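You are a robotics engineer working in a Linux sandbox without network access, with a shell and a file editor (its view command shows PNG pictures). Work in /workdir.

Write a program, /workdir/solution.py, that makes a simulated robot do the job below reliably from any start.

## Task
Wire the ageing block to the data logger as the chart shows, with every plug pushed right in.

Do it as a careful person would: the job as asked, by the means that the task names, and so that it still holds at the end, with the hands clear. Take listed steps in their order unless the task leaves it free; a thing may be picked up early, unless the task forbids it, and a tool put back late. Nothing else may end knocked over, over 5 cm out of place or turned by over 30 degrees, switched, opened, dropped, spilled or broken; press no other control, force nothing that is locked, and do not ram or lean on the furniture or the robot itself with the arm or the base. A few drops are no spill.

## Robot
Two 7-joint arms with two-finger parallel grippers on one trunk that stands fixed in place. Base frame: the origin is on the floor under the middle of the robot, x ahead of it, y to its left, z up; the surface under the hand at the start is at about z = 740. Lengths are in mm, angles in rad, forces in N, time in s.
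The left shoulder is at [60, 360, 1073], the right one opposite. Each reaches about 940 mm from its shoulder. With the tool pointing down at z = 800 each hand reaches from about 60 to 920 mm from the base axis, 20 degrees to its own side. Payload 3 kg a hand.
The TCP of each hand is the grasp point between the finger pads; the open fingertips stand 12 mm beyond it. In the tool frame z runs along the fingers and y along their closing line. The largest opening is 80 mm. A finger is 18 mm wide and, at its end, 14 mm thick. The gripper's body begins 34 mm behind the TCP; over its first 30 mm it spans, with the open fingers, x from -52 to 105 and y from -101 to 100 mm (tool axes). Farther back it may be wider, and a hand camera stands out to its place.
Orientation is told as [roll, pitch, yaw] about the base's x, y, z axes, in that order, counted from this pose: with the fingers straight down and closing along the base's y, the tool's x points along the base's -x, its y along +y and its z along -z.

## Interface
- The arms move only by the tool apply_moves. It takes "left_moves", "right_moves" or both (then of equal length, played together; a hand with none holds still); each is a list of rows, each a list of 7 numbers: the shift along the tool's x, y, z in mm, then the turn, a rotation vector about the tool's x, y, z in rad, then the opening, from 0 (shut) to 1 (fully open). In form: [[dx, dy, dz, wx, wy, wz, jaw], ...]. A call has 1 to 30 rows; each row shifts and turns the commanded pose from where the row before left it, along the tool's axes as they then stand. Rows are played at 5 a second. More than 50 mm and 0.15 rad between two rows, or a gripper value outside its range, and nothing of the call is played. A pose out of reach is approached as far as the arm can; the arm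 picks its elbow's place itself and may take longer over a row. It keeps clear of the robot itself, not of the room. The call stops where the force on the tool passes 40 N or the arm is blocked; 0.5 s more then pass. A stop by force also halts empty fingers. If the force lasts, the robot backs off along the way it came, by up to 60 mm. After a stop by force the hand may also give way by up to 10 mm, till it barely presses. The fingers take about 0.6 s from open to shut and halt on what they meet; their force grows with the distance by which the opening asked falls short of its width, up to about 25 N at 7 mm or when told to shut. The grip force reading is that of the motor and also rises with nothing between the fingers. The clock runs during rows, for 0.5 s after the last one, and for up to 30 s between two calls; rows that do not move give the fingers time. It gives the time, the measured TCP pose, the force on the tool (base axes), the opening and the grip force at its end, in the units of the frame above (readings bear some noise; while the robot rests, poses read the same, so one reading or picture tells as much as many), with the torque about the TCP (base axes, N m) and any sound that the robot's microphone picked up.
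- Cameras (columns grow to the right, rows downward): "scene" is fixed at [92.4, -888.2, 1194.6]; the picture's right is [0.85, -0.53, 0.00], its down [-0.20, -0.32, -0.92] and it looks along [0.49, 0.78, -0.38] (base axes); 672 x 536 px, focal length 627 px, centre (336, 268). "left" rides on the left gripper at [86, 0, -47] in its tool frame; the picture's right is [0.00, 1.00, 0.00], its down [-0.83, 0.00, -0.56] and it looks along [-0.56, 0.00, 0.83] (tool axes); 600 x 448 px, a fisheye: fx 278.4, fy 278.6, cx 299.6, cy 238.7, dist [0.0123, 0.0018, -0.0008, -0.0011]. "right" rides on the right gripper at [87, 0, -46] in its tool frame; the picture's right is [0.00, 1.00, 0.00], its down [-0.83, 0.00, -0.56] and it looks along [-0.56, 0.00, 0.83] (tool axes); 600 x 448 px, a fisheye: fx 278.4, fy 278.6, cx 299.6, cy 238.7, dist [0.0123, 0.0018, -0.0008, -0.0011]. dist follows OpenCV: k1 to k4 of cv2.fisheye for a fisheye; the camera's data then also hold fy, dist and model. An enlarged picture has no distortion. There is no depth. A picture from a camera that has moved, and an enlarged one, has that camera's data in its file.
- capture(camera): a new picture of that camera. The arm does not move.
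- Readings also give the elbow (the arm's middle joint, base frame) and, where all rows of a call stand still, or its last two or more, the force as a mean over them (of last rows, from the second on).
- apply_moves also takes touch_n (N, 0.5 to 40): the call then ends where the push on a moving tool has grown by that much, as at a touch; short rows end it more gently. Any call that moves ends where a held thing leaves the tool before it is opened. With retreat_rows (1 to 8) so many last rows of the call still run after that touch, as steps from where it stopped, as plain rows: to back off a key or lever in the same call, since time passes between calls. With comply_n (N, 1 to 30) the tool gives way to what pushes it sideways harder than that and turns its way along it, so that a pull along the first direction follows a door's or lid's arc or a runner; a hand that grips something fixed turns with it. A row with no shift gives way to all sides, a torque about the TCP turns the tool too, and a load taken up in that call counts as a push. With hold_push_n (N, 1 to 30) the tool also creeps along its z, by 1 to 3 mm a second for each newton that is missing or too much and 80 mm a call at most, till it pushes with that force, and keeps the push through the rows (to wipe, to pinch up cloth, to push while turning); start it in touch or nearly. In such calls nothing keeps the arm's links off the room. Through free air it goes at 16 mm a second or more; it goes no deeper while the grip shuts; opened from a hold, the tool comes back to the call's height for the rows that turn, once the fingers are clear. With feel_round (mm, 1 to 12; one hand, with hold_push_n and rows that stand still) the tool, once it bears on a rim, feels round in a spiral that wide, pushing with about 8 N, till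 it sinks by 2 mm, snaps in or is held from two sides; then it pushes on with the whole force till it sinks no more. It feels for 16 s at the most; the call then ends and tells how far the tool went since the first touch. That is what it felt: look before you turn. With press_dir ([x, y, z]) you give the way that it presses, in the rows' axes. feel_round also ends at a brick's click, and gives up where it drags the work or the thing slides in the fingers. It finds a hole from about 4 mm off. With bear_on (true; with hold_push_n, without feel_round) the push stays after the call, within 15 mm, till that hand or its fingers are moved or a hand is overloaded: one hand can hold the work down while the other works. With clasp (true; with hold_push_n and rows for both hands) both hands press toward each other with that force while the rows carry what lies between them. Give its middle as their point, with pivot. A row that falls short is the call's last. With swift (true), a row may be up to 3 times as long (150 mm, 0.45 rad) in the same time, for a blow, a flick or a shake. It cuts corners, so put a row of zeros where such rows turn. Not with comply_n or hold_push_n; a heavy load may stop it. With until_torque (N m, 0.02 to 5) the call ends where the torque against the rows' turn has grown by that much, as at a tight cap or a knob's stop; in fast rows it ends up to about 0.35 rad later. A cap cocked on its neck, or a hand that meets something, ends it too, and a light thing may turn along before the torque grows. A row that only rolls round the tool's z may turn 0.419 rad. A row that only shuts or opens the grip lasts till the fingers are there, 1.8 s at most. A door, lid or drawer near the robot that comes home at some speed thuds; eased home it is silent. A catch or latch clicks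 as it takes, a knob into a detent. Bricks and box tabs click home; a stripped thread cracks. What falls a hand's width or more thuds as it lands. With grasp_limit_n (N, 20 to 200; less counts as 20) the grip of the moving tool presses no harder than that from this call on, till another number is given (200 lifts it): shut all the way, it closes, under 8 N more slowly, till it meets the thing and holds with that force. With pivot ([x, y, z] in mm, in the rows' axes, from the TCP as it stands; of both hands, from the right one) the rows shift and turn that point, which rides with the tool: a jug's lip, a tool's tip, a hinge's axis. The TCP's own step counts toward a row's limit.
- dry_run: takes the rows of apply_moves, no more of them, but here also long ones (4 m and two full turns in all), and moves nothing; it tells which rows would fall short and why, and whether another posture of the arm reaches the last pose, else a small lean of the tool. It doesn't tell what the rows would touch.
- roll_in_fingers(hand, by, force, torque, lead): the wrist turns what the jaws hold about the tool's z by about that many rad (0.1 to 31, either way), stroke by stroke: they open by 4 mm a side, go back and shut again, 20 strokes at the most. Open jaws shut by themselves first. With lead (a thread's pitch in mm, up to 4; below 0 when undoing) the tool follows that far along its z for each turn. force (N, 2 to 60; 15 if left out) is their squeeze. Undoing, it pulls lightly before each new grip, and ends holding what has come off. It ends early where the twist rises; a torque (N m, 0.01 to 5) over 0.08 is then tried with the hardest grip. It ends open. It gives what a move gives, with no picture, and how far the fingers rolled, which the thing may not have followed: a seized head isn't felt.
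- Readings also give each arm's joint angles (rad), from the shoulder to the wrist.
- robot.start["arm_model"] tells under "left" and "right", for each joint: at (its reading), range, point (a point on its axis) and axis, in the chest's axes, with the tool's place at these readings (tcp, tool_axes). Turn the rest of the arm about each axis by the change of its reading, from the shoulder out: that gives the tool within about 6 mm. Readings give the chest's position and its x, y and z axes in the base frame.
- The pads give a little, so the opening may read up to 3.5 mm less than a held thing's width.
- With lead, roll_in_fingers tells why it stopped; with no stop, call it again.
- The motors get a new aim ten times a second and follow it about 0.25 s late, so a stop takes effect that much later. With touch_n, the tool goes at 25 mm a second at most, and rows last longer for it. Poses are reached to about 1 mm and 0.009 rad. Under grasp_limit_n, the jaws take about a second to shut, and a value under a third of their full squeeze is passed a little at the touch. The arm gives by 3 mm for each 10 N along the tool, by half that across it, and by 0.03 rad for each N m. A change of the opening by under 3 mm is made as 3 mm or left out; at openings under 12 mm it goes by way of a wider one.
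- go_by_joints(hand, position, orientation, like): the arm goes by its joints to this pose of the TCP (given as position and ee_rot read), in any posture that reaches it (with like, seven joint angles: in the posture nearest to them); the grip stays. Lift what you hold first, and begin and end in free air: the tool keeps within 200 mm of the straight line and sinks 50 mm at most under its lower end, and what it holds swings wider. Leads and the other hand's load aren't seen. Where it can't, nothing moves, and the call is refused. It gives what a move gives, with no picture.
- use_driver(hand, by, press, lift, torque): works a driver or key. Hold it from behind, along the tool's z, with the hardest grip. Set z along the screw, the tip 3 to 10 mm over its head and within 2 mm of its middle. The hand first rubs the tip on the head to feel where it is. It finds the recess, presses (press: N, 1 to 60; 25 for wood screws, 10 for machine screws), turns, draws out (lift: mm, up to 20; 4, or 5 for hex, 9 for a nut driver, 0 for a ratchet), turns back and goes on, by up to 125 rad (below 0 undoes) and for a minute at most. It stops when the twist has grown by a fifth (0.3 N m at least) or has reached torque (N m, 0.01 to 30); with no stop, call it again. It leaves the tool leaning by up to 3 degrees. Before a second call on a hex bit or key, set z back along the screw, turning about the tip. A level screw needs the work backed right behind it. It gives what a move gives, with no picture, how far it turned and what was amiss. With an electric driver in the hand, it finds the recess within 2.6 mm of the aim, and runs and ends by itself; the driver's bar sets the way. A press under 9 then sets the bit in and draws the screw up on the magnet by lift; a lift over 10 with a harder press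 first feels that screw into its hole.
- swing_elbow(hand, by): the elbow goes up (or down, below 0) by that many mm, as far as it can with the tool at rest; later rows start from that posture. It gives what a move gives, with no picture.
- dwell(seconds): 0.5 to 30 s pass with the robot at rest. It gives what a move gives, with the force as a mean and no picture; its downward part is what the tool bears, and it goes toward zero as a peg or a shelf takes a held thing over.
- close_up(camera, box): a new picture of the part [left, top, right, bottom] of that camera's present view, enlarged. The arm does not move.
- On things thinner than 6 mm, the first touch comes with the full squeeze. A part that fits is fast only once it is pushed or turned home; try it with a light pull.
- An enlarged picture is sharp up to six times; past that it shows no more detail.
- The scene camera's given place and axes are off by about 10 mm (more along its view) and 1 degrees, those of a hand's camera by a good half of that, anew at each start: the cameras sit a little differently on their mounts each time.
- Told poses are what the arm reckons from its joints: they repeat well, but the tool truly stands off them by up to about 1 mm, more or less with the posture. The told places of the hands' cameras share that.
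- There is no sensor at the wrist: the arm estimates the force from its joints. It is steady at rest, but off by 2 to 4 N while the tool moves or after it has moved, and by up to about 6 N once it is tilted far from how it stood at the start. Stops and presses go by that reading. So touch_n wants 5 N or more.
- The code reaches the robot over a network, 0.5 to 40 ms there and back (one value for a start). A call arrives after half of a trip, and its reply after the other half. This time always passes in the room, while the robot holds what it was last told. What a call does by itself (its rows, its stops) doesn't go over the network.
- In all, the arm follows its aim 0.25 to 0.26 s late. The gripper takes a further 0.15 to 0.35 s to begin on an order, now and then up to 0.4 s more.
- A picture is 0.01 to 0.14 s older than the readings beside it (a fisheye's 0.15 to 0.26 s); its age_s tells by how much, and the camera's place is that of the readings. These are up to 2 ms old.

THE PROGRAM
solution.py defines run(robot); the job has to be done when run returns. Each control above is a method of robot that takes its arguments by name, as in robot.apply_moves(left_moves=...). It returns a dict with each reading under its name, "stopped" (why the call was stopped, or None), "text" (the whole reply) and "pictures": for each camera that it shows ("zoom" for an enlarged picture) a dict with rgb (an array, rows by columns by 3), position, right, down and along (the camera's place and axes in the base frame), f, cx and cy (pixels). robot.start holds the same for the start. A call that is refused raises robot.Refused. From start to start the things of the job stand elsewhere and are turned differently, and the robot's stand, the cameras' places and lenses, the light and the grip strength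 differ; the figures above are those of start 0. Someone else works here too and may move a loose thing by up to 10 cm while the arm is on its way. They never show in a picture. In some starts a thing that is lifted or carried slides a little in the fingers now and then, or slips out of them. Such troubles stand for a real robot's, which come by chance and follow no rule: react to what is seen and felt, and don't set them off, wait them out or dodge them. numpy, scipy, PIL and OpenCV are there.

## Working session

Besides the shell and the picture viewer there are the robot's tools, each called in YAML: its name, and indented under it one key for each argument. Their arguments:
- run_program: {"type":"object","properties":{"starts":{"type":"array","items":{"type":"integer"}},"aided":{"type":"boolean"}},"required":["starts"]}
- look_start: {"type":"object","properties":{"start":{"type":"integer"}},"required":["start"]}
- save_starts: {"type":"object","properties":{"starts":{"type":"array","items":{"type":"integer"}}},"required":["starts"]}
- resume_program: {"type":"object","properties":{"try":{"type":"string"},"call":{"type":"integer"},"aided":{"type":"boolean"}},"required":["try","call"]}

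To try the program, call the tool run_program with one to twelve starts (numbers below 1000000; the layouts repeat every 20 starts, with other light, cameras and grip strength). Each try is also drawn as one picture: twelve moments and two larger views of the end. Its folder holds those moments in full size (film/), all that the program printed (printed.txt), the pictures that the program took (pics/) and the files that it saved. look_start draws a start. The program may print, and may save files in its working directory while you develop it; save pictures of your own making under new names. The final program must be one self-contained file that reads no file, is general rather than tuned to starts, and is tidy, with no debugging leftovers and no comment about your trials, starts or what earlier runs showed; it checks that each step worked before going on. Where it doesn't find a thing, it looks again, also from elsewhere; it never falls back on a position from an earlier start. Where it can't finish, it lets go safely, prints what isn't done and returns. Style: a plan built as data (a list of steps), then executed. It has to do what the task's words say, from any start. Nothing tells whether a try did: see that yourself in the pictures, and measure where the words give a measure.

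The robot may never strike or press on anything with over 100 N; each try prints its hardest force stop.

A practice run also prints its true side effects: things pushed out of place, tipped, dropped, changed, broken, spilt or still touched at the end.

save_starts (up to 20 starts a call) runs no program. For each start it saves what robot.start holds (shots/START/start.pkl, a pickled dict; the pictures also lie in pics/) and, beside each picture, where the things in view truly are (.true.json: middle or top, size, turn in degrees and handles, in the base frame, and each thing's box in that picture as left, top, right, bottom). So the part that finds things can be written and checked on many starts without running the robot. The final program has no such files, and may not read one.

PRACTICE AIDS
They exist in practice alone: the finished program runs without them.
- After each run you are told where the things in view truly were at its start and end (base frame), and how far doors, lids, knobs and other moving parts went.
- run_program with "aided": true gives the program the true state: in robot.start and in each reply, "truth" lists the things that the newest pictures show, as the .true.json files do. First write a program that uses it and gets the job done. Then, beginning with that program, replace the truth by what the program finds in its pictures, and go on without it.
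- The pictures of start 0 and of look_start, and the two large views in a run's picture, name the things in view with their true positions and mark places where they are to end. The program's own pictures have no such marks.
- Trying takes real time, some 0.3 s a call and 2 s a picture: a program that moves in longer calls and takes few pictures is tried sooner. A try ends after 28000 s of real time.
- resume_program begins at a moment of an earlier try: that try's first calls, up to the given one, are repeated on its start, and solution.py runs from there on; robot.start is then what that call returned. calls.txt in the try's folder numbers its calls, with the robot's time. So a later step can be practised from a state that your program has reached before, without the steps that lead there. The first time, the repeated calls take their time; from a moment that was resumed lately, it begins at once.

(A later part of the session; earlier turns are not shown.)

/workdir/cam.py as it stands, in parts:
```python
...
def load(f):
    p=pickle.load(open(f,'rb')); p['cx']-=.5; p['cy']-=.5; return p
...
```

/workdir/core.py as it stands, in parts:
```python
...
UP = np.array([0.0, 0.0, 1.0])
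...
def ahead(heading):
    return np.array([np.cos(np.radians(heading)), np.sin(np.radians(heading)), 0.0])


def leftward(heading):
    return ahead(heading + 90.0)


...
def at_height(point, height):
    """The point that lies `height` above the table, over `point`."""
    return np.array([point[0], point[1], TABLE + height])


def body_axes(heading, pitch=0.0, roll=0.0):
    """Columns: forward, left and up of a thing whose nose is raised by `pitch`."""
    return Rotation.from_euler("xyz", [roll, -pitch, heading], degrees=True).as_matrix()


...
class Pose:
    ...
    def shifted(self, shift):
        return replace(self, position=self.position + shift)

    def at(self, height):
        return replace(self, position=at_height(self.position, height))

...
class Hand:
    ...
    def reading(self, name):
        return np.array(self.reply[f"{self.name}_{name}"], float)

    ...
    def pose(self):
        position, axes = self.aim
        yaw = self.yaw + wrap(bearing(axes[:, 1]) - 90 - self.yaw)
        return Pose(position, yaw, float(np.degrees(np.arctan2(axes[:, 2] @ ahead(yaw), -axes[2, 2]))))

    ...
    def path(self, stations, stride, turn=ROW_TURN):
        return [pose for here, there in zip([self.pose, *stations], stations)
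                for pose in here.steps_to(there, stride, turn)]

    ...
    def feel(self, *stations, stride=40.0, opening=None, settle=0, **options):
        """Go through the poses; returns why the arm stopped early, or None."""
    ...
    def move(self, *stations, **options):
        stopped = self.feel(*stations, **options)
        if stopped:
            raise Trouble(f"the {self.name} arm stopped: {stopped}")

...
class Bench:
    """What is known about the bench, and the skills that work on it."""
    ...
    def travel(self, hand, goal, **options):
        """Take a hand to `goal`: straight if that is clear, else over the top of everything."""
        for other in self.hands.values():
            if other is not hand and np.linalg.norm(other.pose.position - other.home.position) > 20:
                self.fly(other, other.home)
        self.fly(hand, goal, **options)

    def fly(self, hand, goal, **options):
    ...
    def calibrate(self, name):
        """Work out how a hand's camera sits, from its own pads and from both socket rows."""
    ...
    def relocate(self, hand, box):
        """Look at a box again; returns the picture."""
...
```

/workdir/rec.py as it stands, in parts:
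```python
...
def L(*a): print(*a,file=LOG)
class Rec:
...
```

```bash
cd /workdir && cat src/c_chart.py dv.py rec.py lay.py mont.py solution.py
```

```text
# ---------------------------------------------------------------- the chart

CHART_WIDTH, CHART_HEIGHT, CHART_RISE, CHART_TILT = 420.0, 300.0, 251.0, 20.0
CHART_ROWS = -54.0 + 43.4 * np.arange(5)    # down from the board's middle
SWATCH_SIDE, GLYPH_SIDE = 107.0, 155.0      # to either side of it


@dataclass
class Chart:
    middle: np.ndarray
    heading: float

    @property
    def axes(self):
        return body_axes(self.heading, -CHART_TILT)

    def patch(self, view, left, down, width, height):
        _, across, up = self.axes.T
        return view.sample(grid(self.middle + left * across - down * up, -across, -up, width, height, 2.0))

    def solids(self):
        """The board and its foot."""
        board = np.array([3.0, CHART_WIDTH / 2, CHART_HEIGHT / 2])
        return [Solid(self.middle, self.axes, board),
                Solid.spanning(at_height(self.middle, 0), body_axes(self.heading), (-88, -125, 0), (74, 125, 10))]


def find_chart(view, near):
    """The chart that stands within some 15 cm of `near`; None if the picture doesn't show it."""
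    points = grid(np.zeros(2), np.array([1, 0]), np.array([0, 1]), CHART_WIDTH, CHART_HEIGHT, 1.0)
    side = np.abs(points[..., 0])
    off_row = np.abs(points[..., 1, None] - CHART_ROWS).min(axis=-1)
    ink = np.select([points[..., 1] < -111, (np.abs(side - SWATCH_SIDE) < 15) & (off_row < 9),
                     (np.abs(side - 70) < 24) & (off_row < 3), (np.abs(side - GLYPH_SIDE) < 12) & (off_row < 15),
                     (side < 38) & (off_row < 8)], [80, 100, 100, 60, 55], 0)
    point, heading = at_height(near, CHART_RISE), 0.0
    for depths, turns, margins, scale in ((range(-150, 151, 15), range(-24, 25, 8), (200, 30), 0.2),
                                          (range(-16, 17, 4), range(-6, 7, 2), (20, 20), 0.5)):
        planes = [(point + [depth, 0, 0], heading + turn, -body_axes(heading + turn, -CHART_TILT)[:, 2])
                  for depth, turn in product(depths, turns)]
        score, point, heading = sweep(view, shrunk(-ink, scale), scale, planes, margins)
        if point is None:
            return None
    return Chart(point, heading) if score > 0.5 else None


def glyph(image):
    """The character in the middle of a grey picture, brought to a standard size."""
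    ink = np.abs(image - np.median(image))
    count, parts, boxes, _ = cv2.connectedComponentsWithStats(np.uint8(ink > 0.45 * np.percentile(ink, 99)))
    if count < 2:
        return np.zeros(32 * 32)
    left, top, width, height, _ = boxes[1 + boxes[1:, 4].argmax()]
    gain = 26.0 / height
    shift = [[gain, 0, 15.5 - gain * (left + (width - 1) / 2)], [0, gain, 15.5 - gain * (top + (height - 1) / 2)]]
    shape = cv2.GaussianBlur(cv2.warpAffine(ink, np.array(shift), (32, 32)), (0, 0), 1.0).ravel()
    return (shape - shape.mean()) / (shape.std() * 32)


def pair_off(likeness, names, least):
    """One name for each row of `likeness`; None unless each is that row's own clear best."""
    best = likeness.argmax(axis=1)
    if len(set(best)) < len(names) or likeness.max(axis=1).min() < least:
        return None
    return [names[index] for index in best]


def read_chart(chart, view, boxes):
    """{colour: (cell, channel)}; the characters are read by comparing them with the boxes' labels."""
    swatches = [np.median(chart.patch(view, SWATCH_SIDE, down, 20, 10), axis=(0, 1))
                / np.median(chart.patch(view, SWATCH_SIDE, down + 21, 20, 10), axis=(0, 1)) for down in CHART_ROWS]
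    seen, known = (np.array(shades) / np.linalg.norm(shades, axis=1, keepdims=True)
                   for shades in (swatches, list(COLOURS.values())))
    columns = [pair_off(seen @ known.T, list(COLOURS), 0.95)]
    for box, left in zip(boxes, (GLYPH_SIDE, -GLYPH_SIDE)):
        seen = np.array([glyph(grey(chart.patch(view, left, down, 56, 43))) for down in CHART_ROWS])
        known = np.array([glyph(box.label_pattern(label)) for label in box.sockets])
        columns.append(pair_off(seen @ known.T, box.sockets, 0.7))
    if None in columns:
        return None
    return {colour: (cell, channel) for colour, cell, channel in zip(*columns)}


import sys,glob,pickle,json,importlib.util,numpy as np,cv2,time
def build():
    s=''.join(open(f).read() for f in sorted(glob.glob('/workdir/src/*.py')))
    open('/workdir/core.py','w').write(s)
build()
sys.path.insert(0,'/workdir')
from core import *
import core
from mont import mont
def vload(f,h='right',mount=np.zeros(7)):
    p=pickle.load(open(f,'rb')); r=p['read']
    return View(p,(np.array(r[h+'_position']),Rotation.from_euler('xyz',r[h+'_ee_rot']).as_matrix()@np.diag([-1.,1,-1])),mount)
np.set_printoptions(precision=2,suppress=True,linewidth=200)
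"""dev: robot proxy that logs and records"""
import pickle,numpy as np,os,time,builtins,sys,traceback
LOG=open('log.txt','a',buffering=1)
def L(*a): print(*a,file=LOG)
class Rec:
    def __init__(s,robot):
        s._r=robot; s.start=robot.start; s.Refused=robot.Refused; s.n=0; s.npic=0; s.truth=[]
        s.f=open('rec.pkl','wb'); pickle.dump(('start',{},dict(robot.start)),s.f)
    def __getattr__(s,name):
        fn=getattr(s._r,name)
        def call(**k):
            o=fn(**k); s.n+=1
            pickle.dump((name,k,o),s.f); s.f.flush()
            who=[f.name for f in traceback.extract_stack()[:-1] if f.filename.endswith('core.py') and f.name not in('move','feel','fly','look','run','look_from','travel')][-2:]
            if name=='apply_moves':
                h='left' if 'left_moves' in k else 'right'
                L(f'#{s.n}','/'.join(who),h[0],len(k[h+'_moves']),o[h+'_position'],np.degrees(o[h+'_ee_rot']).round().astype(int).tolist(),'F',o[h+'_force'],'w',o[h+'_gripper_width'],o['stopped'] or '',[l for l in o['text'].split('\n') if 'sound' in l or 'heard' in l or 'felt' in l or 'short' in l] or '')
            elif name=='dry_run': L(f'#{s.n}','dry',o['text'][:150])
            else: L(f'#{s.n}','/'.join(who),name,k.get('camera',''))
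            s.truth=o.get('truth',s.truth)
            return o
        return call
import json,numpy as np,glob
def unit(d): a=np.radians(d); return np.array([np.cos(a),np.sin(a)])
def boxes(i):
    T=json.load(open(f'data/{i}/truth.json'))
    for f in glob.glob(f'shots/{i}/pics/*.true.json')+glob.glob(f'shots/{i}/*.true.json'):
        j=json.load(open(f)); j=j['things'] if isinstance(j,dict) and 'things' in j else j
        T=T+[t for t in j if isinstance(t,dict)]
    B={}
    for t in T:
        if t['name'] in('ageing block','data logger','wiring chart') and t['name'] not in B: B[t['name']]=t
    return B
def wristd(h,p,b,lean=24):
    z=np.array([*(unit(b)*np.sin(np.radians(lean))),-np.cos(np.radians(lean))])
    d=np.array(p)-207*z-np.array([60,360*h,1073]); a=d@z; pp=np.sqrt(d@d-a*a)
    return np.hypot(a,pp-88)
if __name__=='__main__':
  for i in range(20):
    B=boxes(i); bb=[B['ageing block'],B['data logger']]
    out=[];R=[]
    for n,(t,o) in enumerate((bb,bb[::-1])):
        b=t['yaw']+90; ob=o['yaw']+90
        u,v=np.meshgrid(np.linspace(-105,105,211),np.linspace(-60,60,13))
        P=np.array(o['centre'][:2])+u.ravel()[:,None]*unit(ob-90)+v.ravel()[:,None]*unit(ob)
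        for k in range(5):
            s=np.array(t['centre'][:2])-60*unit(b)+40*(k-2)*unit(b-90)
            m=abs((P-s)@unit(b-90))<106
            if (n,k) in((0,3),(0,4),(1,0),(1,1)): out.append(round(-((P[m]-s)@unit(b)).min()) if m.any() else None)
            if (n,k) in((0,0),(0,4)): R.append(round(wristd(-1,[*(s-20*unit(b)),792],b)))
            if (n,k) in((1,0),(1,4)): R.append(round(wristd(1,[*(s-20*unit(b)),792],b)))
    c=B.get('wiring chart')
    print(i,'blk',bb[0]['centre'][:2],bb[0]['yaw']+90,'log',bb[1]['centre'][:2],bb[1]['yaw']+90,'proud D,E,1,2',out,'wrist A,E(R) 1,5(L)',R,c and (c['centre'],c['yaw']+90))
import sys,cv2,numpy as np
def mont(files,out,cols=3,h=None):
    ims=[cv2.imread(f) if isinstance(f,str) else f for f in files]
    if h: ims=[cv2.resize(i,(int(i.shape[1]*h/i.shape[0]),h),interpolation=cv2.INTER_AREA if h<i.shape[0] else cv2.INTER_CUBIC) for i in ims]
    H=max(i.shape[0] for i in ims);W=max(i.shape[1] for i in ims)
    rows=(len(ims)+cols-1)//cols
    M=np.zeros((rows*H,cols*W,3),np.uint8)
    for k,i in enumerate(ims): M[k//cols*H:k//cols*H+i.shape[0],k%cols*W:k%cols*W+i.shape[1]]=i
    cv2.imwrite(out,M)
if __name__=='__main__':
    mont(sys.argv[4:],sys.argv[1],int(sys.argv[2]),int(sys.argv[3]) or None)
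import sys; sys.path.insert(0,'/workdir')
from rec import *
from core import *
np.set_printoptions(precision=1,suppress=True)
def run(robot):
    r=Rec(robot); b=Bench(r); h=b.hands['right']
    d=ahead(1.6); p=h.pose
    for k in range(1,24):
        s=h.feel(p.shifted(d*(3+1.3*k)),settle=1); L('   T',h.reply['right_ft_torque'])
        if s: p=h.pose.shifted(-d*(3+1.3*k))
```

```bash
cd /workdir && ls data/0 runs/015_start15 runs/015_start15/film runs/006_start9 shots/0 shots/0/pics 2>/dev/null | head -120; python -c "
import json
T=json.load(open('data/0/truth.json'))
for t in T: print(t)
"
```

```text
data/0:
cal.pkl
calls.txt
film
film.png
l0.pkl
l0.png
pics
printed.txt
r0.pkl
r0.png
r1.pkl
r1.png
r1z.pkl
r1z.png
r2.pkl
r2.png
r2z.pkl
r2z.png
r3.pkl
r3.png
r4.pkl
r4.png
solution.py
truth.json

runs/006_start9:
black1_0.pkl
black1_0.png
black1_1.pkl
black1_1.png
black1_2.pkl
black1_2.png
black1_3.pkl
black1_3.png
black1_4.pkl
black1_4.png
black2_0.pkl
black2_0.png
black2_1.pkl
black2_1.png
black2_2.pkl
black2_2.png
black2_3.pkl
black2_3.png
black2_4.pkl
black2_4.png
blue1_0.pkl
blue1_0.png
blue1_1.pkl
blue1_1.png
blue1_2.pkl
blue1_2.png
blue1_3.pkl
blue1_3.png
blue1_4.pkl
blue1_4.png
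blue2_0.pkl
blue2_0.png
blue2_1.pkl
blue2_1.png
blue2_2.pkl
blue2_2.png
blue2_3.pkl
blue2_3.png
blue2_4.pkl
blue2_4.png
calls.txt
film
film.png
green1_0.pkl
green1_0.png
green1_1.pkl
green1_1.png
green1_2.pkl
green1_2.png
green1_3.pkl
green1_3.png
green1_4.pkl
green1_4.png
green2_0.pkl
green2_0.png
green2_1.pkl
green2_1.png
green2_2.pkl
green2_2.png
green2_3.pkl
green2_3.png
green2_4.pkl
green2_4.png
pics
printed.txt
red1_0.pkl
red1_0.png
red1_1.pkl
red1_1.png
red1_2.pkl
red1_2.png
red1_3.pkl
red1_3.png
red1_4.pkl
red1_4.png
red2_0.pkl
red2_0.png
red2_1.pkl
red2_1.png
red2_2.pkl
red2_2.png
red2_3.pkl
red2_3.png
red2_4.pkl
red2_4.png
solution.py
yellow1_0.pkl
yellow1_0.png
yellow1_1.pkl
yellow1_1.png
yellow1_2.pkl
yellow1_2.png
yellow1_3.pkl
{'name': 'red lead', 'centre': [504.0, -344.0, 742.0], 'corners': [[619.0, -332.0, 746.0], [412.0, -317.0, 742.0], [409.0, -355.0, 742.0], [613.0, -381.0, 746.0]], 'top_z': 746.0}
{'name': 'red plug', 'centre': [645.0, -335.0, 746.0], 'size': [22.0, 13.0, 56.0], 'yaw': -97.0, 'tilt': 90, 'foot_top_z': [740.0, 753.0]}
{'name': 'red plug', 'centre': [639.0, -384.0, 746.0], 'size': [22.0, 13.0, 56.0], 'yaw': -97.0, 'tilt': 90, 'foot_top_z': [740.0, 753.0]}
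{'name': 'yellow lead', 'centre': [457.0, 398.0, 742.0], 'corners': [[572.0, 389.0, 746.0], [371.0, 441.0, 742.0], [364.0, 405.0, 742.0], [558.0, 342.0, 746.0]], 'top_z': 746.0}
{'name': 'yellow plug', 'centre': [597.0, 382.0, 746.0], 'size': [22.0, 13.0, 56.0], 'yaw': -107.0, 'tilt': 90, 'foot_top_z': [740.0, 753.0]}
{'name': 'yellow plug', 'centre': [583.0, 334.0, 746.0], 'size': [22.0, 13.0, 56.0], 'yaw': -107.0, 'tilt': 90, 'foot_top_z': [740.0, 753.0]}
{'name': 'green lead', 'centre': [561.0, -12.0, 742.0], 'corners': [[596.0, 77.0, 742.0], [562.0, 85.0, 742.0], [514.0, -109.0, 746.0], [558.0, -133.0, 746.0]], 'top_z': 746.0}
{'name': 'green plug', 'centre': [545.0, -156.0, 746.0], 'size': [22.0, 13.0, 56.0], 'yaw': 151.0, 'tilt': 90, 'foot_top_z': [740.0, 753.0]}
{'name': 'green plug', 'centre': [502.0, -131.0, 746.0], 'size': [22.0, 13.0, 56.0], 'yaw': 151.0, 'tilt': 90, 'foot_top_z': [740.0, 753.0]}
{'name': 'blue lead', 'centre': [442.0, 282.0, 742.0], 'corners': [[557.0, 269.0, 746.0], [361.0, 331.0, 742.0], [346.0, 297.0, 741.0], [541.0, 222.0, 746.0]], 'top_z': 746.0}
{'name': 'blue plug', 'centre': [581.0, 261.0, 746.0], 'size': [22.0, 13.0, 56.0], 'yaw': -109.0, 'tilt': 90, 'foot_top_z': [740.0, 753.0]}
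{'name': 'blue plug', 'centre': [565.0, 214.0, 746.0], 'size': [22.0, 13.0, 56.0], 'yaw': -109.0, 'tilt': 90, 'foot_top_z': [740.0, 753.0]}
{'name': 'black lead', 'centre': [530.0, -558.0, 742.0], 'corners': [[640.0, -523.0, 746.0], [615.0, -480.0, 746.0], [437.0, -590.0, 742.0], [457.0, -619.0, 742.0]], 'top_z': 746.0}
{'name': 'black plug', 'centre': [638.0, -467.0, 746.0], 'size': [22.0, 13.0, 56.0], 'yaw': -60.0, 'tilt': 90, 'foot_top_z': [740.0, 753.0]}
{'name': 'black plug', 'centre': [663.0, -510.0, 746.0], 'size': [22.0, 13.0, 56.0], 'yaw': -60.0, 'tilt': 90, 'foot_top_z': [740.0, 753.0]}
{'name': 'ageing block', 'centre': [654.0, 49.0, 800.0], 'size': [210.0, 120.0, 120.0], 'yaw': -89.0, 'tilt': 0, 'foot_top_z': [740.0, 860.0]}
{'name': 'data logger', 'centre': [701.0, -190.0, 790.0], 'size': [210.0, 120.0, 100.0], 'yaw': -101.0, 'tilt': 0, 'foot_top_z': [740.0, 840.0]}
```

View /workdir/start0/pics/000_scene.png

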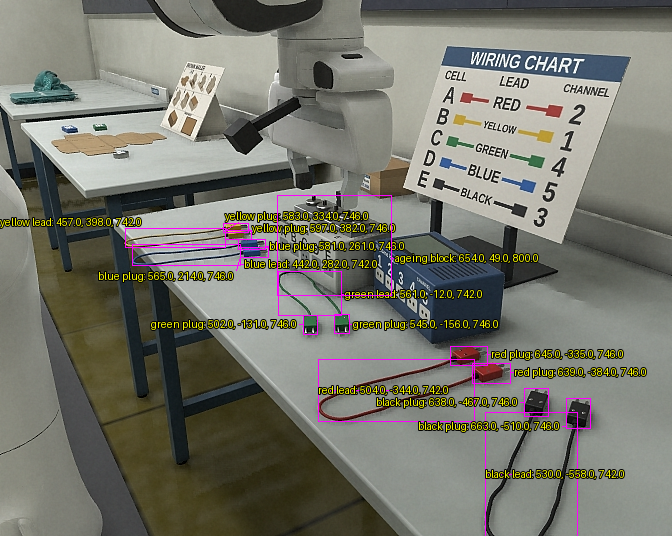

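```bash
cd /workdir && cat data/0/solution.py; cat aid1.py; python mont.py v/m.png 3 448 data/0/l0.png data/0/r0.png data/0/r1.png data/0/r2.png data/0/r3.png data/0/r4.png
```

```text
import sys; sys.path.insert(0,'/workdir')
from devlib import *
import json
def run(robot):
    d=Dev(robot); T={}
    def look(h,name,p,o,jaw=None,box=None):
        d.go(h,p,o,jaw=jaw); robot.dwell(seconds=.5); r=d.snap(h,name)
        for t in r['truth']: T[t['name']+str(t['centre'] if 'plug' in t['name'] else '')]=t
        if box: d.snap(h,name+'z',box)
    d.go('left',[380,380,1020],ori(0,0)); d.go('right',[380,-380,1020],ori(0,0))
    look('left','l0',[480,380,1000],ori(0,5))
    look('right','r0',[480,-380,1000],ori(0,5))
    d.go('left',[350,480,1020],ori(0,0))
    look('right','r1',[420,-20,950],ori(0,30),box=[110,60,490,345])
    look('right','r2',[430,-20,1050],ori(0,50),box=[150,130,450,354])
    look('right','r3',[470,-180,900],ori(0,15))
    look('right','r4',[470,100,900],ori(0,15))
    json.dump(list(T.values()),open('truth.json','w'))
import sys; sys.path.insert(0,'/workdir')
from devlib import *
def wrap(a): return (a+180)%360-180
class A(Dev):
    def boxes(s):
        s.box={}
        s.go('left',[400,350,1000],ori(0,0)); s.go('right',[400,-350,1000],ori(0,0))
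        for h,y in(('right',-200),('left',150)):
            s.go(h,[480,y,900],ori(0,15))
            for t in s.r.capture(camera=h)['truth']:
                if t['name'] in('ageing block','data logger'): s.box[t['name']]=t
            s.park(h)
        print(s.box)
    def park(s,h): s.go(h,[420,380 if h=='left' else -380,1000],ori(0,0))
    def plugs(s,col,h):
        P={}
        for c in(h,'scene'):
            for t in s.r.capture(camera=c)['truth']:
                if t['name']==col+' plug': P[tuple(t['centre'])]=t
        P=[t for t in P.values() if t['centre'][2]<770]
        print(col,[(t['centre'],t['yaw'],t['tilt']) for t in P])
        return P
    def sock(s,l):
        t=s.box['ageing block' if l in'ABCDE' else 'data logger']; k='ABCDE12345'.index(l)%5
        b=t['yaw']+90
        return np.array([*t['centre'][:2],785.])-unit(b)*60+unit(b-90)*40*(k-2),b
    def wire(s,h,t,l,tag,H=60):
        c=np.array([*t['centre'][:2],t['centre'][2]+7]); a=wrap(t['yaw']+90); g=c-unit(a)*10
        s.go(h,[*g[:2],920],ori(a,20),jaw=.45)
        s.go(h,g+Z*30,ori(a,20)); s.go(h,g,ori(a,20),step=10); s.r.dwell(seconds=.5); s.snap(h,tag+'_0')
        s.go(h,g,ori(a,20),jaw=0)
        p,b=s.sock(l); n=unit(b)
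        s.go(h,g+Z*20,ori(a,20),step=10)
        s.go(h,[*g[:2],880],ori(a,20),step=25)
        t=p+Z*7-n*(23+15+8)
        s.go(h,[*(t-n*30)[:2],880],ori(b,20),step=25)
        s.go(h,t-n*10,ori(b,20),step=20)
        s.go(h,t,ori(b,20),step=5); s.r.dwell(seconds=.5)
        o=s.snap(h,tag+'_1'); print([(x['centre'],x['yaw'],x['tilt']) for x in o['truth'] if 'plug' in x['name'] and np.linalg.norm(x['centre']-t)<25], p-n*38+0)
        o=s.go(h,t+n*29,ori(b,20),step=2.5); print((o[h+'_position']-p)@n)
        s.snap(h,tag+'_2')
        q,R=s.pose(h); s.go(h,q-n*4,R); q,R=s.pose(h); s.go(h,q,R,jaw=.34)
        s.go(h,q+Z*40-n*10,R,step=15); s.go(h,q+Z*130-n*50,R)
        o=s.snap(h,tag+'_3'); print('RESULT',tag,[(round((x['centre']-p)@n,1),x['centre'],x['yaw'],x['tilt']) for x in o['truth'] if 'plug' in x['name'] and np.linalg.norm(x['centre']-p)<35],[(x['name'],x['centre'],x['yaw']) for x in o['truth'] if x['name'] in s.box])
        for x in o['truth']:
            if x['name'] in s.box: s.box[x['name']]=x
        s.park(h); s.snap('scene',tag+'_4')
```

View /workdir/v/m.png

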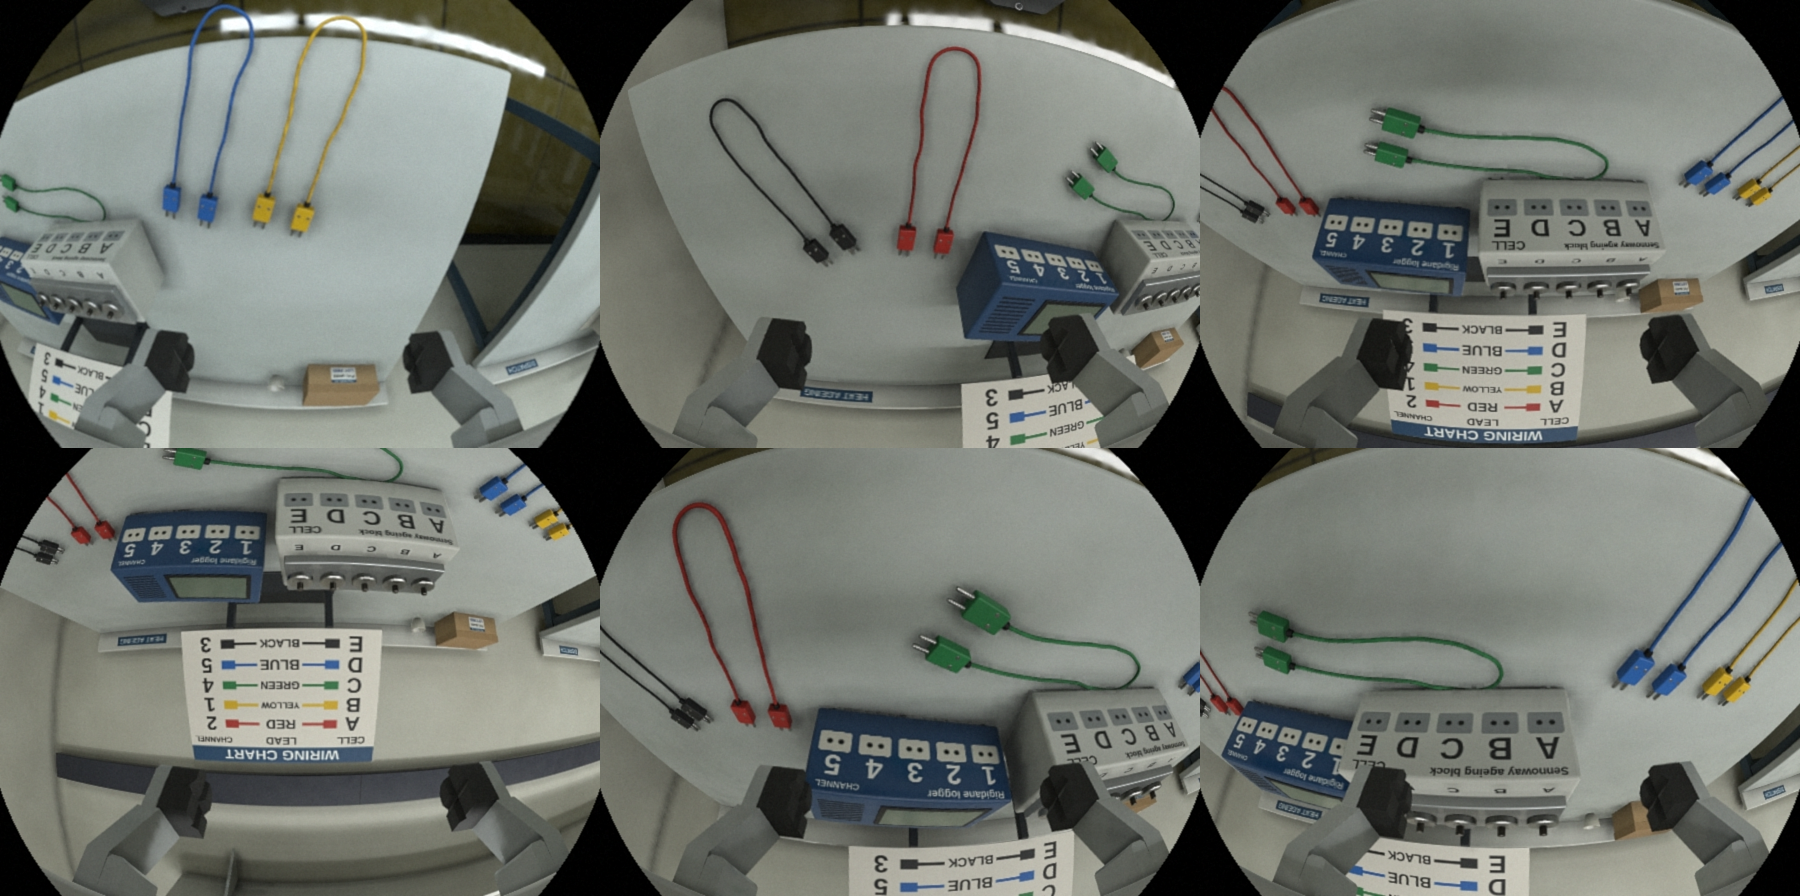

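View /workdir/runs/006_start9/film.png

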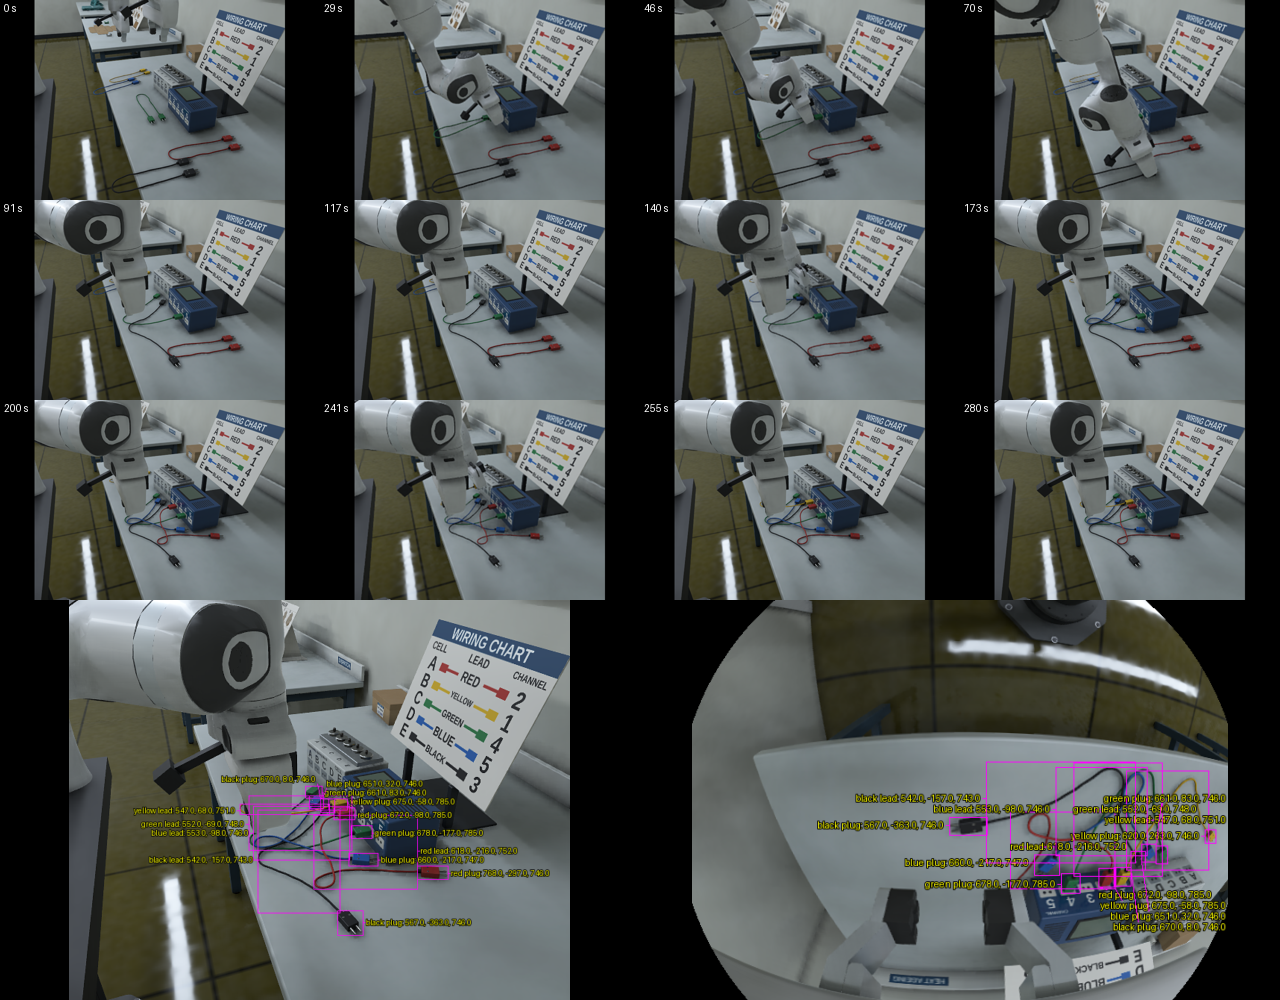

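```bash
cd /workdir && cat runs/015_start15/solution.py; tail -n 22 runs/015_start15/log.txt; echo; tail -n 12 runs/015_start15/calls.txt; tail -n 16 runs/013_start15/log.txt; python lay.py | cut -c1-200
```

```text
import sys; sys.path.insert(0,'/workdir')
from rec import *
from core import *
np.set_printoptions(precision=1,suppress=True)
def run(robot):
    r=Rec(robot); b=Bench(r)
    b.calibrate('left'); L(b.hands['left'].mount*100,b.block.centre,b.block.heading,b.logger.centre,b.logger.heading)
    b.calibrate('right'); L(b.hands['right'].mount*100,b.block.centre,b.block.heading,b.logger.centre,b.logger.heading)
    b.study_chart(); L(b.chart)
    h=b.hands['right']
    for k in range(3):
        lg=b.logger; n=ahead(lg.heading); e=leftward(lg.heading)
        if b.block.middle[0]<b.logger_start.middle[0]:
            p=Pose(at_height(lg.middle+e*75+n*(120+17),92),lg.heading,12); d=-n
        else:
            p=Pose(at_height(lg.middle+e*85-n*20,40),lg.heading,42); d=n
        b.travel(h,p.shifted(-d*20).at(160),opening=0); h.move(p.shifted(-d*20),p,stride=20)
        L('clear',b.clearance([p],0))
        h.feel(p.shifted(d*(6+20)),stride=4)
        h.move(h.pose.shifted(-d*25),h.pose.shifted(-d*25).at(160),stride=20)
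        b.relocate(h,b.logger); L('MOVED',(b.logger.centre-lg.centre)@body_axes(lg.heading),b.logger.heading-lg.heading)
clear 5.282129294397038
#29  r 7 [653.4, -113.5, 780.5] [0, -42, 2] F [-2.0, 0.5, 0.4] w 0.0 stopped in row 4 (right hand): the force on the tool passed its limit at 40 N (the readings are from after the stop); the commanded pose is now the measured one 
#30  r 8 [628.2, -114.4, 900.3] [0, -42, 2] F [-0.7, 0.7, 1.5] w 0.0  
#31 relocate r 6 [540.8, -201.8, 889.3] [0, -38, 2] F [-1.3, 0.1, -0.1] w 0.0  
#32 relocate capture right
MOVED [0.4 0.5 0. ] -0.14889989503389933
#33  r 4 [629.2, -114.3, 900.0] [0, -42, 2] F [-2.2, 0.5, 0.6] w 0.0  
#34  r 8 [648.7, -113.4, 780.2] [0, -42, 2] F [-0.5, 0.8, 0.8] w 0.0  
clear 5.28212929439708
#35  r 7 [669.5, -107.9, 780.2] [1, -42, 1] F [-10.9, 8.0, 0.5] w 0.0  
#36  r 8 [649.4, -114.1, 899.2] [0, -42, 1] F [-0.5, -0.4, 1.1] w 0.0  
#37 relocate r 6 [542.6, -201.8, 889.7] [0, -38, 2] F [-0.2, -0.4, 0.9] w 0.0  
#38 relocate capture right
MOVED [9.4 0.1 0. ] -5.053848708956988
#39  r 4 [647.5, -105.7, 900.5] [0, -42, -4] F [-0.7, 0.4, -0.5] w 0.0  
#40  r 8 [665.7, -106.2, 780.3] [0, -42, -4] F [-1.5, -0.1, -1.0] w 0.0  
clear 5.282129294397109
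#41  r 7 [680.1, -103.2, 783.0] [0, -42, -4] F [-3.1, -0.1, 1.1] w 0.0 stopped in row 7 (right hand): the force on the tool passed its limit at 40 N (the readings are from after the stop); the commanded pose is now the measured one 
#42  r 8 [655.4, -101.4, 898.3] [0, -42, -4] F [-1.1, 0.0, 0.0] w 0.0  
#43 relocate r 6 [551.3, -184.7, 889.8] [0, -38, -3] F [-1.7, -0.3, 0.4] w 0.0  
#44 relocate capture right
MOVED [5.4 0.2 0. ] -3.039766809299602

33 52.7 s apply_moves
34 54.8 s apply_moves
35 56.7 s apply_moves
36 58.8 s apply_moves
37 60.5 s apply_moves
38 60.6 s capture
39 62.7 s apply_moves
40 64.8 s apply_moves
41 66.8 s apply_moves
42 69.7 s apply_moves
43 71.4 s apply_moves
44 71.4 s capture
#33  r 4 [661.5, -109.4, 899.6] [0, -25, -1] F [-0.5, 0.0, 0.6] w 0.0  
#34  r 8 [661.5, -109.7, 812.6] [0, -25, -1] F [-0.8, 0.7, 1.0] w 0.0  
clear 5.771810775781774
#35  r 7 [665.5, -108.3, 812.7] [0, -25, -1] F [0.0, 0.4, 0.1] w 0.0 stopped in row 4 (right hand): the force on the tool passed its limit at 40 N (the readings are from after the stop); the commanded pose is now the measured one 
#36  r 6 [656.7, -108.1, 898.8] [0, -25, -1] F [-0.6, 0.0, 0.4] w 0.0  
#37 relocate r 6 [548.1, -191.5, 890.2] [0, -38, -1] F [-0.8, -0.7, 1.0] w 0.0  
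#38 relocate capture right
MOVED [0.1 0.3 0. ] -0.2167558661331781
#39  r 4 [661.3, -108.0, 899.4] [0, -25, -2] F [-0.5, 0.7, -0.6] w 0.0  
#40  r 8 [662.4, -108.3, 812.3] [0, -25, -2] F [-0.7, 0.4, -0.3] w 0.0  
clear 5.771810775781745
#41  r 7 [665.0, -108.8, 812.7] [0, -25, -2] F [-0.7, 0.7, -0.6] w 0.0 stopped in row 3 (right hand): the force on the tool passed its limit at 40 N (the readings are from after the stop); the commanded pose is now the measured one 
#42  r 6 [657.1, -108.0, 899.2] [0, -25, -1] F [-0.3, -0.3, -0.7] w 0.0  
#43 relocate r 6 [548.5, -189.9, 890.8] [0, -38, -2] F [-1.5, 0.8, 1.7] w 0.0  
#44 relocate capture right
MOVED [0.2 0.2 0. ] -0.09918164878040336
0 blk [654.0, 49.0] 1.0 log [701.0, -190.0] -11.0 proud D,E,1,2 [-62, -53, 85, 76] wrist A,E(R) 1,5(L) [575, 473, 593, 683] None
1 blk [807.0, 50.0] 1.0 log [746.0, -190.0] -3.0 proud D,E,1,2 [59, 62, -52, -55] wrist A,E(R) 1,5(L) [685, 600, 628, 733] None
2 blk [737.0, 106.0] 9.0 log [729.0, -152.0] -4.0 proud D,E,1,2 [25, 34, -5, -14] wrist A,E(R) 1,5(L) [650, 571, 591, 691] None
3 blk [690.0, 104.0] -4.0 log [700.0, -142.0] -14.0 proud D,E,1,2 [-44, -37, 61, 54] wrist A,E(R) 1,5(L) [653, 536, 563, 639] None
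4 blk [657.0, 105.0] 10.0 log [688.0, -139.0] -5.0 proud D,E,1,2 [-13, -2, 39, 29] wrist A,E(R) 1,5(L) [594, 507, 552, 652] None
5 blk [693.0, 152.0] -3.0 log [670.0, -93.0] -5.0 proud D,E,1,2 [7, 8, -4, -5] wrist A,E(R) 1,5(L) [688, 568, 510, 607] None
6 blk [729.0, 148.0] 6.0 log [783.0, -95.0] 4.0 proud D,E,1,2 [-32, -30, 35, 33] wrist A,E(R) 1,5(L) [683, 588, 604, 710] None
7 blk [729.0, 155.0] -1.0 log [733.0, -93.0] -6.0 proud D,E,1,2 [-17, -14, 25, 21] wrist A,E(R) 1,5(L) [707, 595, 560, 646] None
8 blk [808.0, 150.0] 13.0 log [787.0, -101.0] 2.0 proud D,E,1,2 [60, 67, -41, -49] wrist A,E(R) 1,5(L) [721, 654, 609, 712] None
9 blk [751.0, 95.0] 6.0 log [736.0, -138.0] 1.0 proud D,E,1,2 [32, 36, -23, -26] wrist A,E(R) 1,5(L) [660, 576, 590, 700] None
10 blk [640.0, 47.0] -4.0 log [624.0, -185.0] -2.0 proud D,E,1,2 [3, 3, -4, -4] wrist A,E(R) 1,5(L) [578, 463, 539, 659] ([839.0, -122.0, 936.0], 8.0)
11 blk [770.0, 96.0] -2.0 log [827.0, -142.0] -2.0 proud D,E,1,2 [-65, -65, 65, 65] wrist A,E(R) 1,5(L) [696, 593, 663, 757] None
12 blk [621.0, 56.0] 6.0 log [664.0, -193.0] -3.0 proud D,E,1,2 [-33, -27, 47, 41] wrist A,E(R) 1,5(L) [545, 451, 571, 685] ([831.0, 30.0, 936.0], -1.0)
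13 blk [780.0, -11.0] -2.0 log [757.0, -246.0] -4.0 proud D,E,1,2 [12, 13, -8, -10] wrist A,E(R) 1,5(L) [635, 549, 672, 780] None
14 blk [633.0, 47.0] -8.0 log [641.0, -197.0] -6.0 proud D,E,1,2 [-38, -38, 37, 37] wrist A,E(R) 1,5(L) [585, 461, 556, 667] None
15 blk [762.0, 47.0] 13.0 log [730.0, -197.0] 1.0 proud D,E,1,2 [69, 78, -47, -56] wrist A,E(R) 1,5(L) [620, 565, 623, 740] None
16 blk [602.0, 143.0] 5.0 log [582.0, -94.0] -3.0 proud D,E,1,2 [29, 34, -14, -20] wrist A,E(R) 1,5(L) [604, 492, 446, 559] None
17 blk [803.0, 209.0] 2.0 log [752.0, -28.0] -8.0 proud D,E,1,2 [44, 51, -27, -34] wrist A,E(R) 1,5(L) [788, 683, 545, 612] None
18 blk [553.0, 91.0] 3.0 log [615.0, -146.0] -2.0 proud D,E,1,2 [-58, -54, 66, 63] wrist A,E(R) 1,5(L) [541, 424, 505, 623] None
19 blk [677.0, 44.0] -7.0 log [645.0, -190.0] 0.0 proud D,E,1,2 [16, 16, -20, -20] wrist A,E(R) 1,5(L) [609, 492, 558, 681] None
```

```bash
cd /workdir && cat > solution.py <<'E'
import sys; sys.path.insert(0,'/workdir')
from rec import *
from core import *
np.set_printoptions(precision=1,suppress=True)
def run(robot):
    r=Rec(robot); first=pickle.load(open('/workdir/runs/015_start15/rec.pkl','rb'))[2]
    r.start=dict(r.start,pictures=first['pictures'])
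    b=Bench(r); h=b.hands['right']; h.opening=0
    d=ahead(1.6); p=h.pose
    for k in range(1,24):
        s=h.feel(p.shifted(d*(3+1.3*k)),settle=1); L('   T',h.reply['right_ft_torque'])
        if s: p=h.pose.shifted(-d*(3+1.3*k))
    r.capture(camera='right'); r.close_up(camera='scene',box=[280,180,520,372])
E
```

```text
(no output)
```

resume_program:
  try: "015_start15"
  call: 28

```text
start 15: the program ran to its end; ended at 67 s after 25 calls; force stops 5, the hardest at 40 N; side effects: logger is still touched; picture: runs/017_start15/film.png
truly, at the start (base frame, mm): red lead middle [463.0, -378.0, 741.0]; red plug middle [593.0, -324.0, 746.0], turned -77.0 degrees; red plug middle [604.0, -372.0, 746.0], turned -77.0 degrees; yellow lead middle [658.0, 250.0, 742.0]; yellow plug middle [782.0, 306.0, 746.0], turned -67.0 degrees; yellow plug middle [801.0, 260.0, 746.0], turned -67.0 degrees; green lead middle [440.0, -90.0, 740.0]; green plug middle [532.0, -197.0, 746.0], turned -149.0 degrees; green plug middle [489.0, -222.0, 746.0], turned -149.0 degrees; blue lead middle [477.0, 100.0, 742.0]; blue plug middle [582.0, 194.0, 746.0], turned -59.0 degrees; blue plug middle [609.0, 152.0, 746.0], turned -59.0 degrees; black lead middle [718.0, -494.0, 742.0]; black plug middle [814.0, -390.0, 746.0], turned -53.0 degrees; black plug middle [844.0, -430.0, 746.0], turned -53.0 degrees; ageing block middle [762.0, 47.0, 800.0], turned -77.0 degrees
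truly, at the end (base frame, mm): red lead middle [463.0, -378.0, 741.0]; red plug middle [593.0, -324.0, 746.0], turned -77.0 degrees; red plug middle [604.0, -372.0, 746.0], turned -77.0 degrees; yellow lead middle [658.0, 250.0, 742.0]; yellow plug middle [782.0, 306.0, 746.0], turned -67.0 degrees; yellow plug middle [801.0, 260.0, 746.0], turned -67.0 degrees; green lead middle [440.0, -90.0, 740.0]; green plug middle [532.0, -197.0, 746.0], turned -149.0 degrees; green plug middle [489.0, -222.0, 746.0], turned -149.0 degrees; blue lead middle [477.0, 100.0, 742.0]; blue plug middle [582.0, 194.0, 746.0], turned -59.0 degrees; blue plug middle [609.0, 152.0, 746.0], turned -59.0 degrees; black lead middle [718.0, -494.0, 742.0]; black plug middle [814.0, -390.0, 746.0], turned -53.0 degrees; black plug middle [844.0, -430.0, 746.0], turned -53.0 degrees; data logger middle [739.0, -194.0, 790.0], turned -93.0 degrees
```

```bash
cd /workdir && paste - - < runs/017_start15/log.txt | cut -c1-170 | sed 's/(right hand).*/STOP/'; ls runs/017_start15/pics; python mont.py v/m.png 2 500 runs/017_start15/pics/*.png
```

```text
#1  r 2 [652.4, -114.0, 780.0] [0, -42, 2] F [-2.0, 0.2, 0.5] w 0.0  	   T [-0.2, -0.18, -0.04]
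#2  r 2 [652.7, -113.4, 780.2] [0, -42, 2] F [-5.0, 0.0, 0.2] w 0.0  	   T [-0.22, -0.18, -0.04]
#3  r 2 [652.8, -113.2, 779.9] [0, -41, 1] F [-10.4, 0.1, 0.4] w 0.0  	   T [-0.22, -0.18, -0.06]
#4  r 2 [654.3, -113.1, 779.5] [0, -42, 2] F [-2.0, 0.0, 1.3] w 0.0 stopped in row 2 STOP
#5  r 2 [654.3, -112.9, 779.5] [0, -42, 1] F [-5.2, -0.7, 1.4] w 0.2  	   T [-0.24, -0.18, -0.16]
#6  r 2 [654.3, -112.7, 779.6] [0, -41, 1] F [-11.0, -2.1, 2.0] w 0.4  	   T [-0.25, -0.17, -0.21]
#7  r 2 [655.3, -112.1, 780.1] [0, -41, 1] F [-14.0, -1.0, 2.7] w 0.2  	   T [-0.29, -0.16, -0.29]
#8  r 2 [657.0, -111.5, 780.7] [0, -42, 1] F [-3.0, 0.3, 1.3] w 0.0 stopped in row 2 STOP
#9  r 2 [657.0, -111.4, 780.7] [0, -42, 1] F [-6.1, -0.7, 0.3] w 0.2  	   T [-0.26, -0.11, -0.15]
#10  r 2 [657.1, -111.3, 780.8] [0, -41, 1] F [-11.5, -1.6, 0.8] w 0.4  	   T [-0.29, -0.09, -0.24]
#11  r 2 [658.6, -110.3, 781.2] [0, -41, 1] F [-12.8, -0.7, 2.8] w 0.2  	   T [-0.33, -0.09, -0.25]
#12  r 2 [660.6, -108.8, 781.4] [0, -41, 1] F [-3.3, -1.0, 3.2] w 0.1 stopped in row 2 STOP
#13  r 2 [660.6, -108.9, 781.4] [0, -41, 1] F [-6.7, -0.8, 1.4] w 0.1  	   T [-0.13, -0.01, -0.09]
#14  r 2 [660.7, -108.7, 781.5] [0, -41, 1] F [-10.4, -2.4, 1.9] w 0.3  	   T [-0.12, 0.0, -0.16]
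#15  r 2 [662.6, -107.6, 782.1] [0, -41, 2] F [-13.1, -0.4, 3.7] w 0.0  	   T [-0.2, 0.01, -0.22]
#16  r 2 [663.1, -107.4, 782.9] [0, -41, 1] F [-2.1, 0.3, 2.0] w 0.0 stopped in row 2 STOP
#17  r 2 [663.2, -107.2, 782.9] [0, -41, 1] F [-5.2, -1.1, 3.7] w 0.2  	   T [-0.17, -0.01, -0.18]
#18  r 2 [663.2, -107.1, 782.9] [0, -41, 1] F [-11.0, -2.5, 4.3] w 0.6  	   T [-0.19, -0.01, -0.27]
#19  r 2 [664.2, -106.5, 783.3] [0, -41, 1] F [-13.7, -2.3, 5.9] w 0.4  	   T [-0.25, 0.01, -0.34]
#20  r 2 [666.5, -105.8, 784.3] [0, -41, 1] F [-15.3, -1.4, 6.5] w 0.2  	   T [-0.22, -0.08, -0.34]
#21  r 2 [667.7, -105.7, 783.7] [0, -41, 1] F [-1.8, -0.8, 0.6] w 0.1 stopped in row 2 STOP
#22  r 2 [667.8, -105.5, 783.7] [0, -41, 1] F [-4.8, -1.7, 0.9] w 0.2  	   T [0.03, -0.08, -0.21]
#23  r 2 [667.8, -105.4, 783.7] [0, -41, 1] F [-10.7, -3.1, 1.6] w 0.4  	   T [0.01, -0.07, -0.31]
#24  capture right	#25  close_up scene
064_right.json
064_right.png
065_zoom.json
065_zoom.png
```

View /workdir/v/m.png

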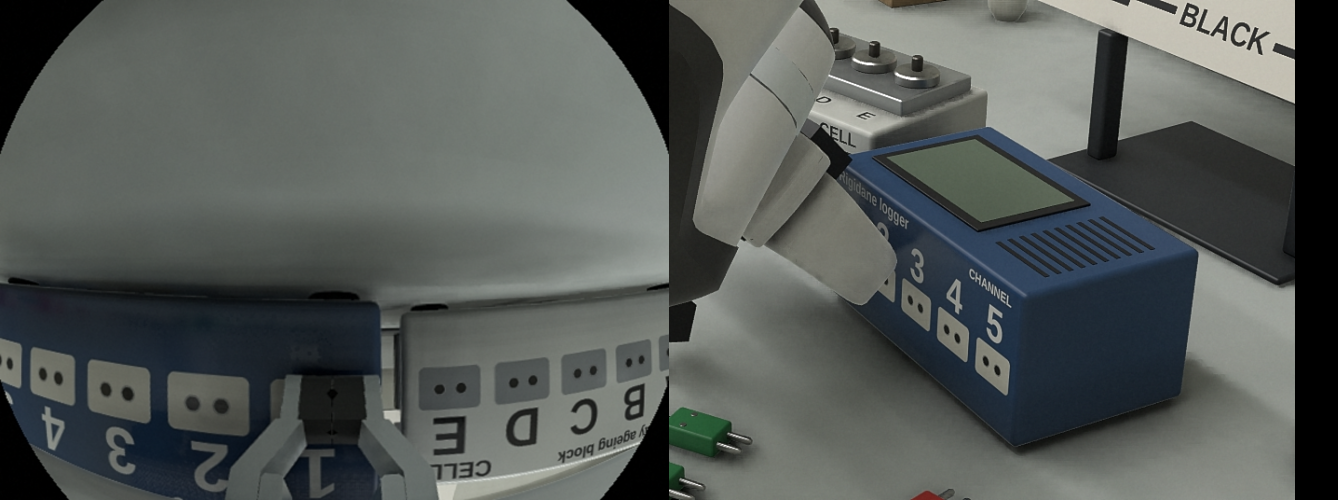

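```bash
cd /workdir && cat > solution.py <<'E'
import sys; sys.path.insert(0,'/workdir')
from rec import *
from core import *
np.set_printoptions(precision=1,suppress=True)
def run(robot):
    r=Rec(robot); b=Bench(r); h=b.hands['right']; b.fly(b.hands['left'],b.hands['left'].home)
    b.calibrate('right')
    def stroke(kind,length=18,rise=0,**o):
        lg=b.logger; n=ahead(lg.heading); e=leftward(lg.heading)
        if kind=='hook': p=Pose(at_height(lg.middle+e*75+n*(120+17),92),lg.heading,12); d=-n
        if kind=='tip': p=Pose(at_height(lg.middle+e*85-n*20,40),lg.heading,42); d=n
        if kind=='shank': p=Pose(at_height(lg.middle+e*80-n*17,92),lg.heading,-12); d=n
        b.travel(h,p.shifted(-d*10).at(150),opening=0); h.move(p.shifted(-d*10),p,stride=20)
        s=h.feel(p.shifted((d+UP*rise)*(6+length)),**{'stride':4,**o}); F=h.reading('force')
        h.move(h.pose.shifted(-d*20),h.pose.shifted(-d*20).at(150),stride=20)
        b.relocate(h,b.logger); print(kind,rise,o,'STOP' if s else 'ok',F,(b.logger.centre-lg.centre)@body_axes(lg.heading),round(b.logger.heading-lg.heading,1))
    for k in range(2):
        stroke('shank'); stroke('shank'); stroke('hook'); stroke('hook')
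        stroke('tip',rise=.25); stroke('tip',comply_n=4);  stroke('hook'); stroke('hook')
E
```

```text
(no output)
```

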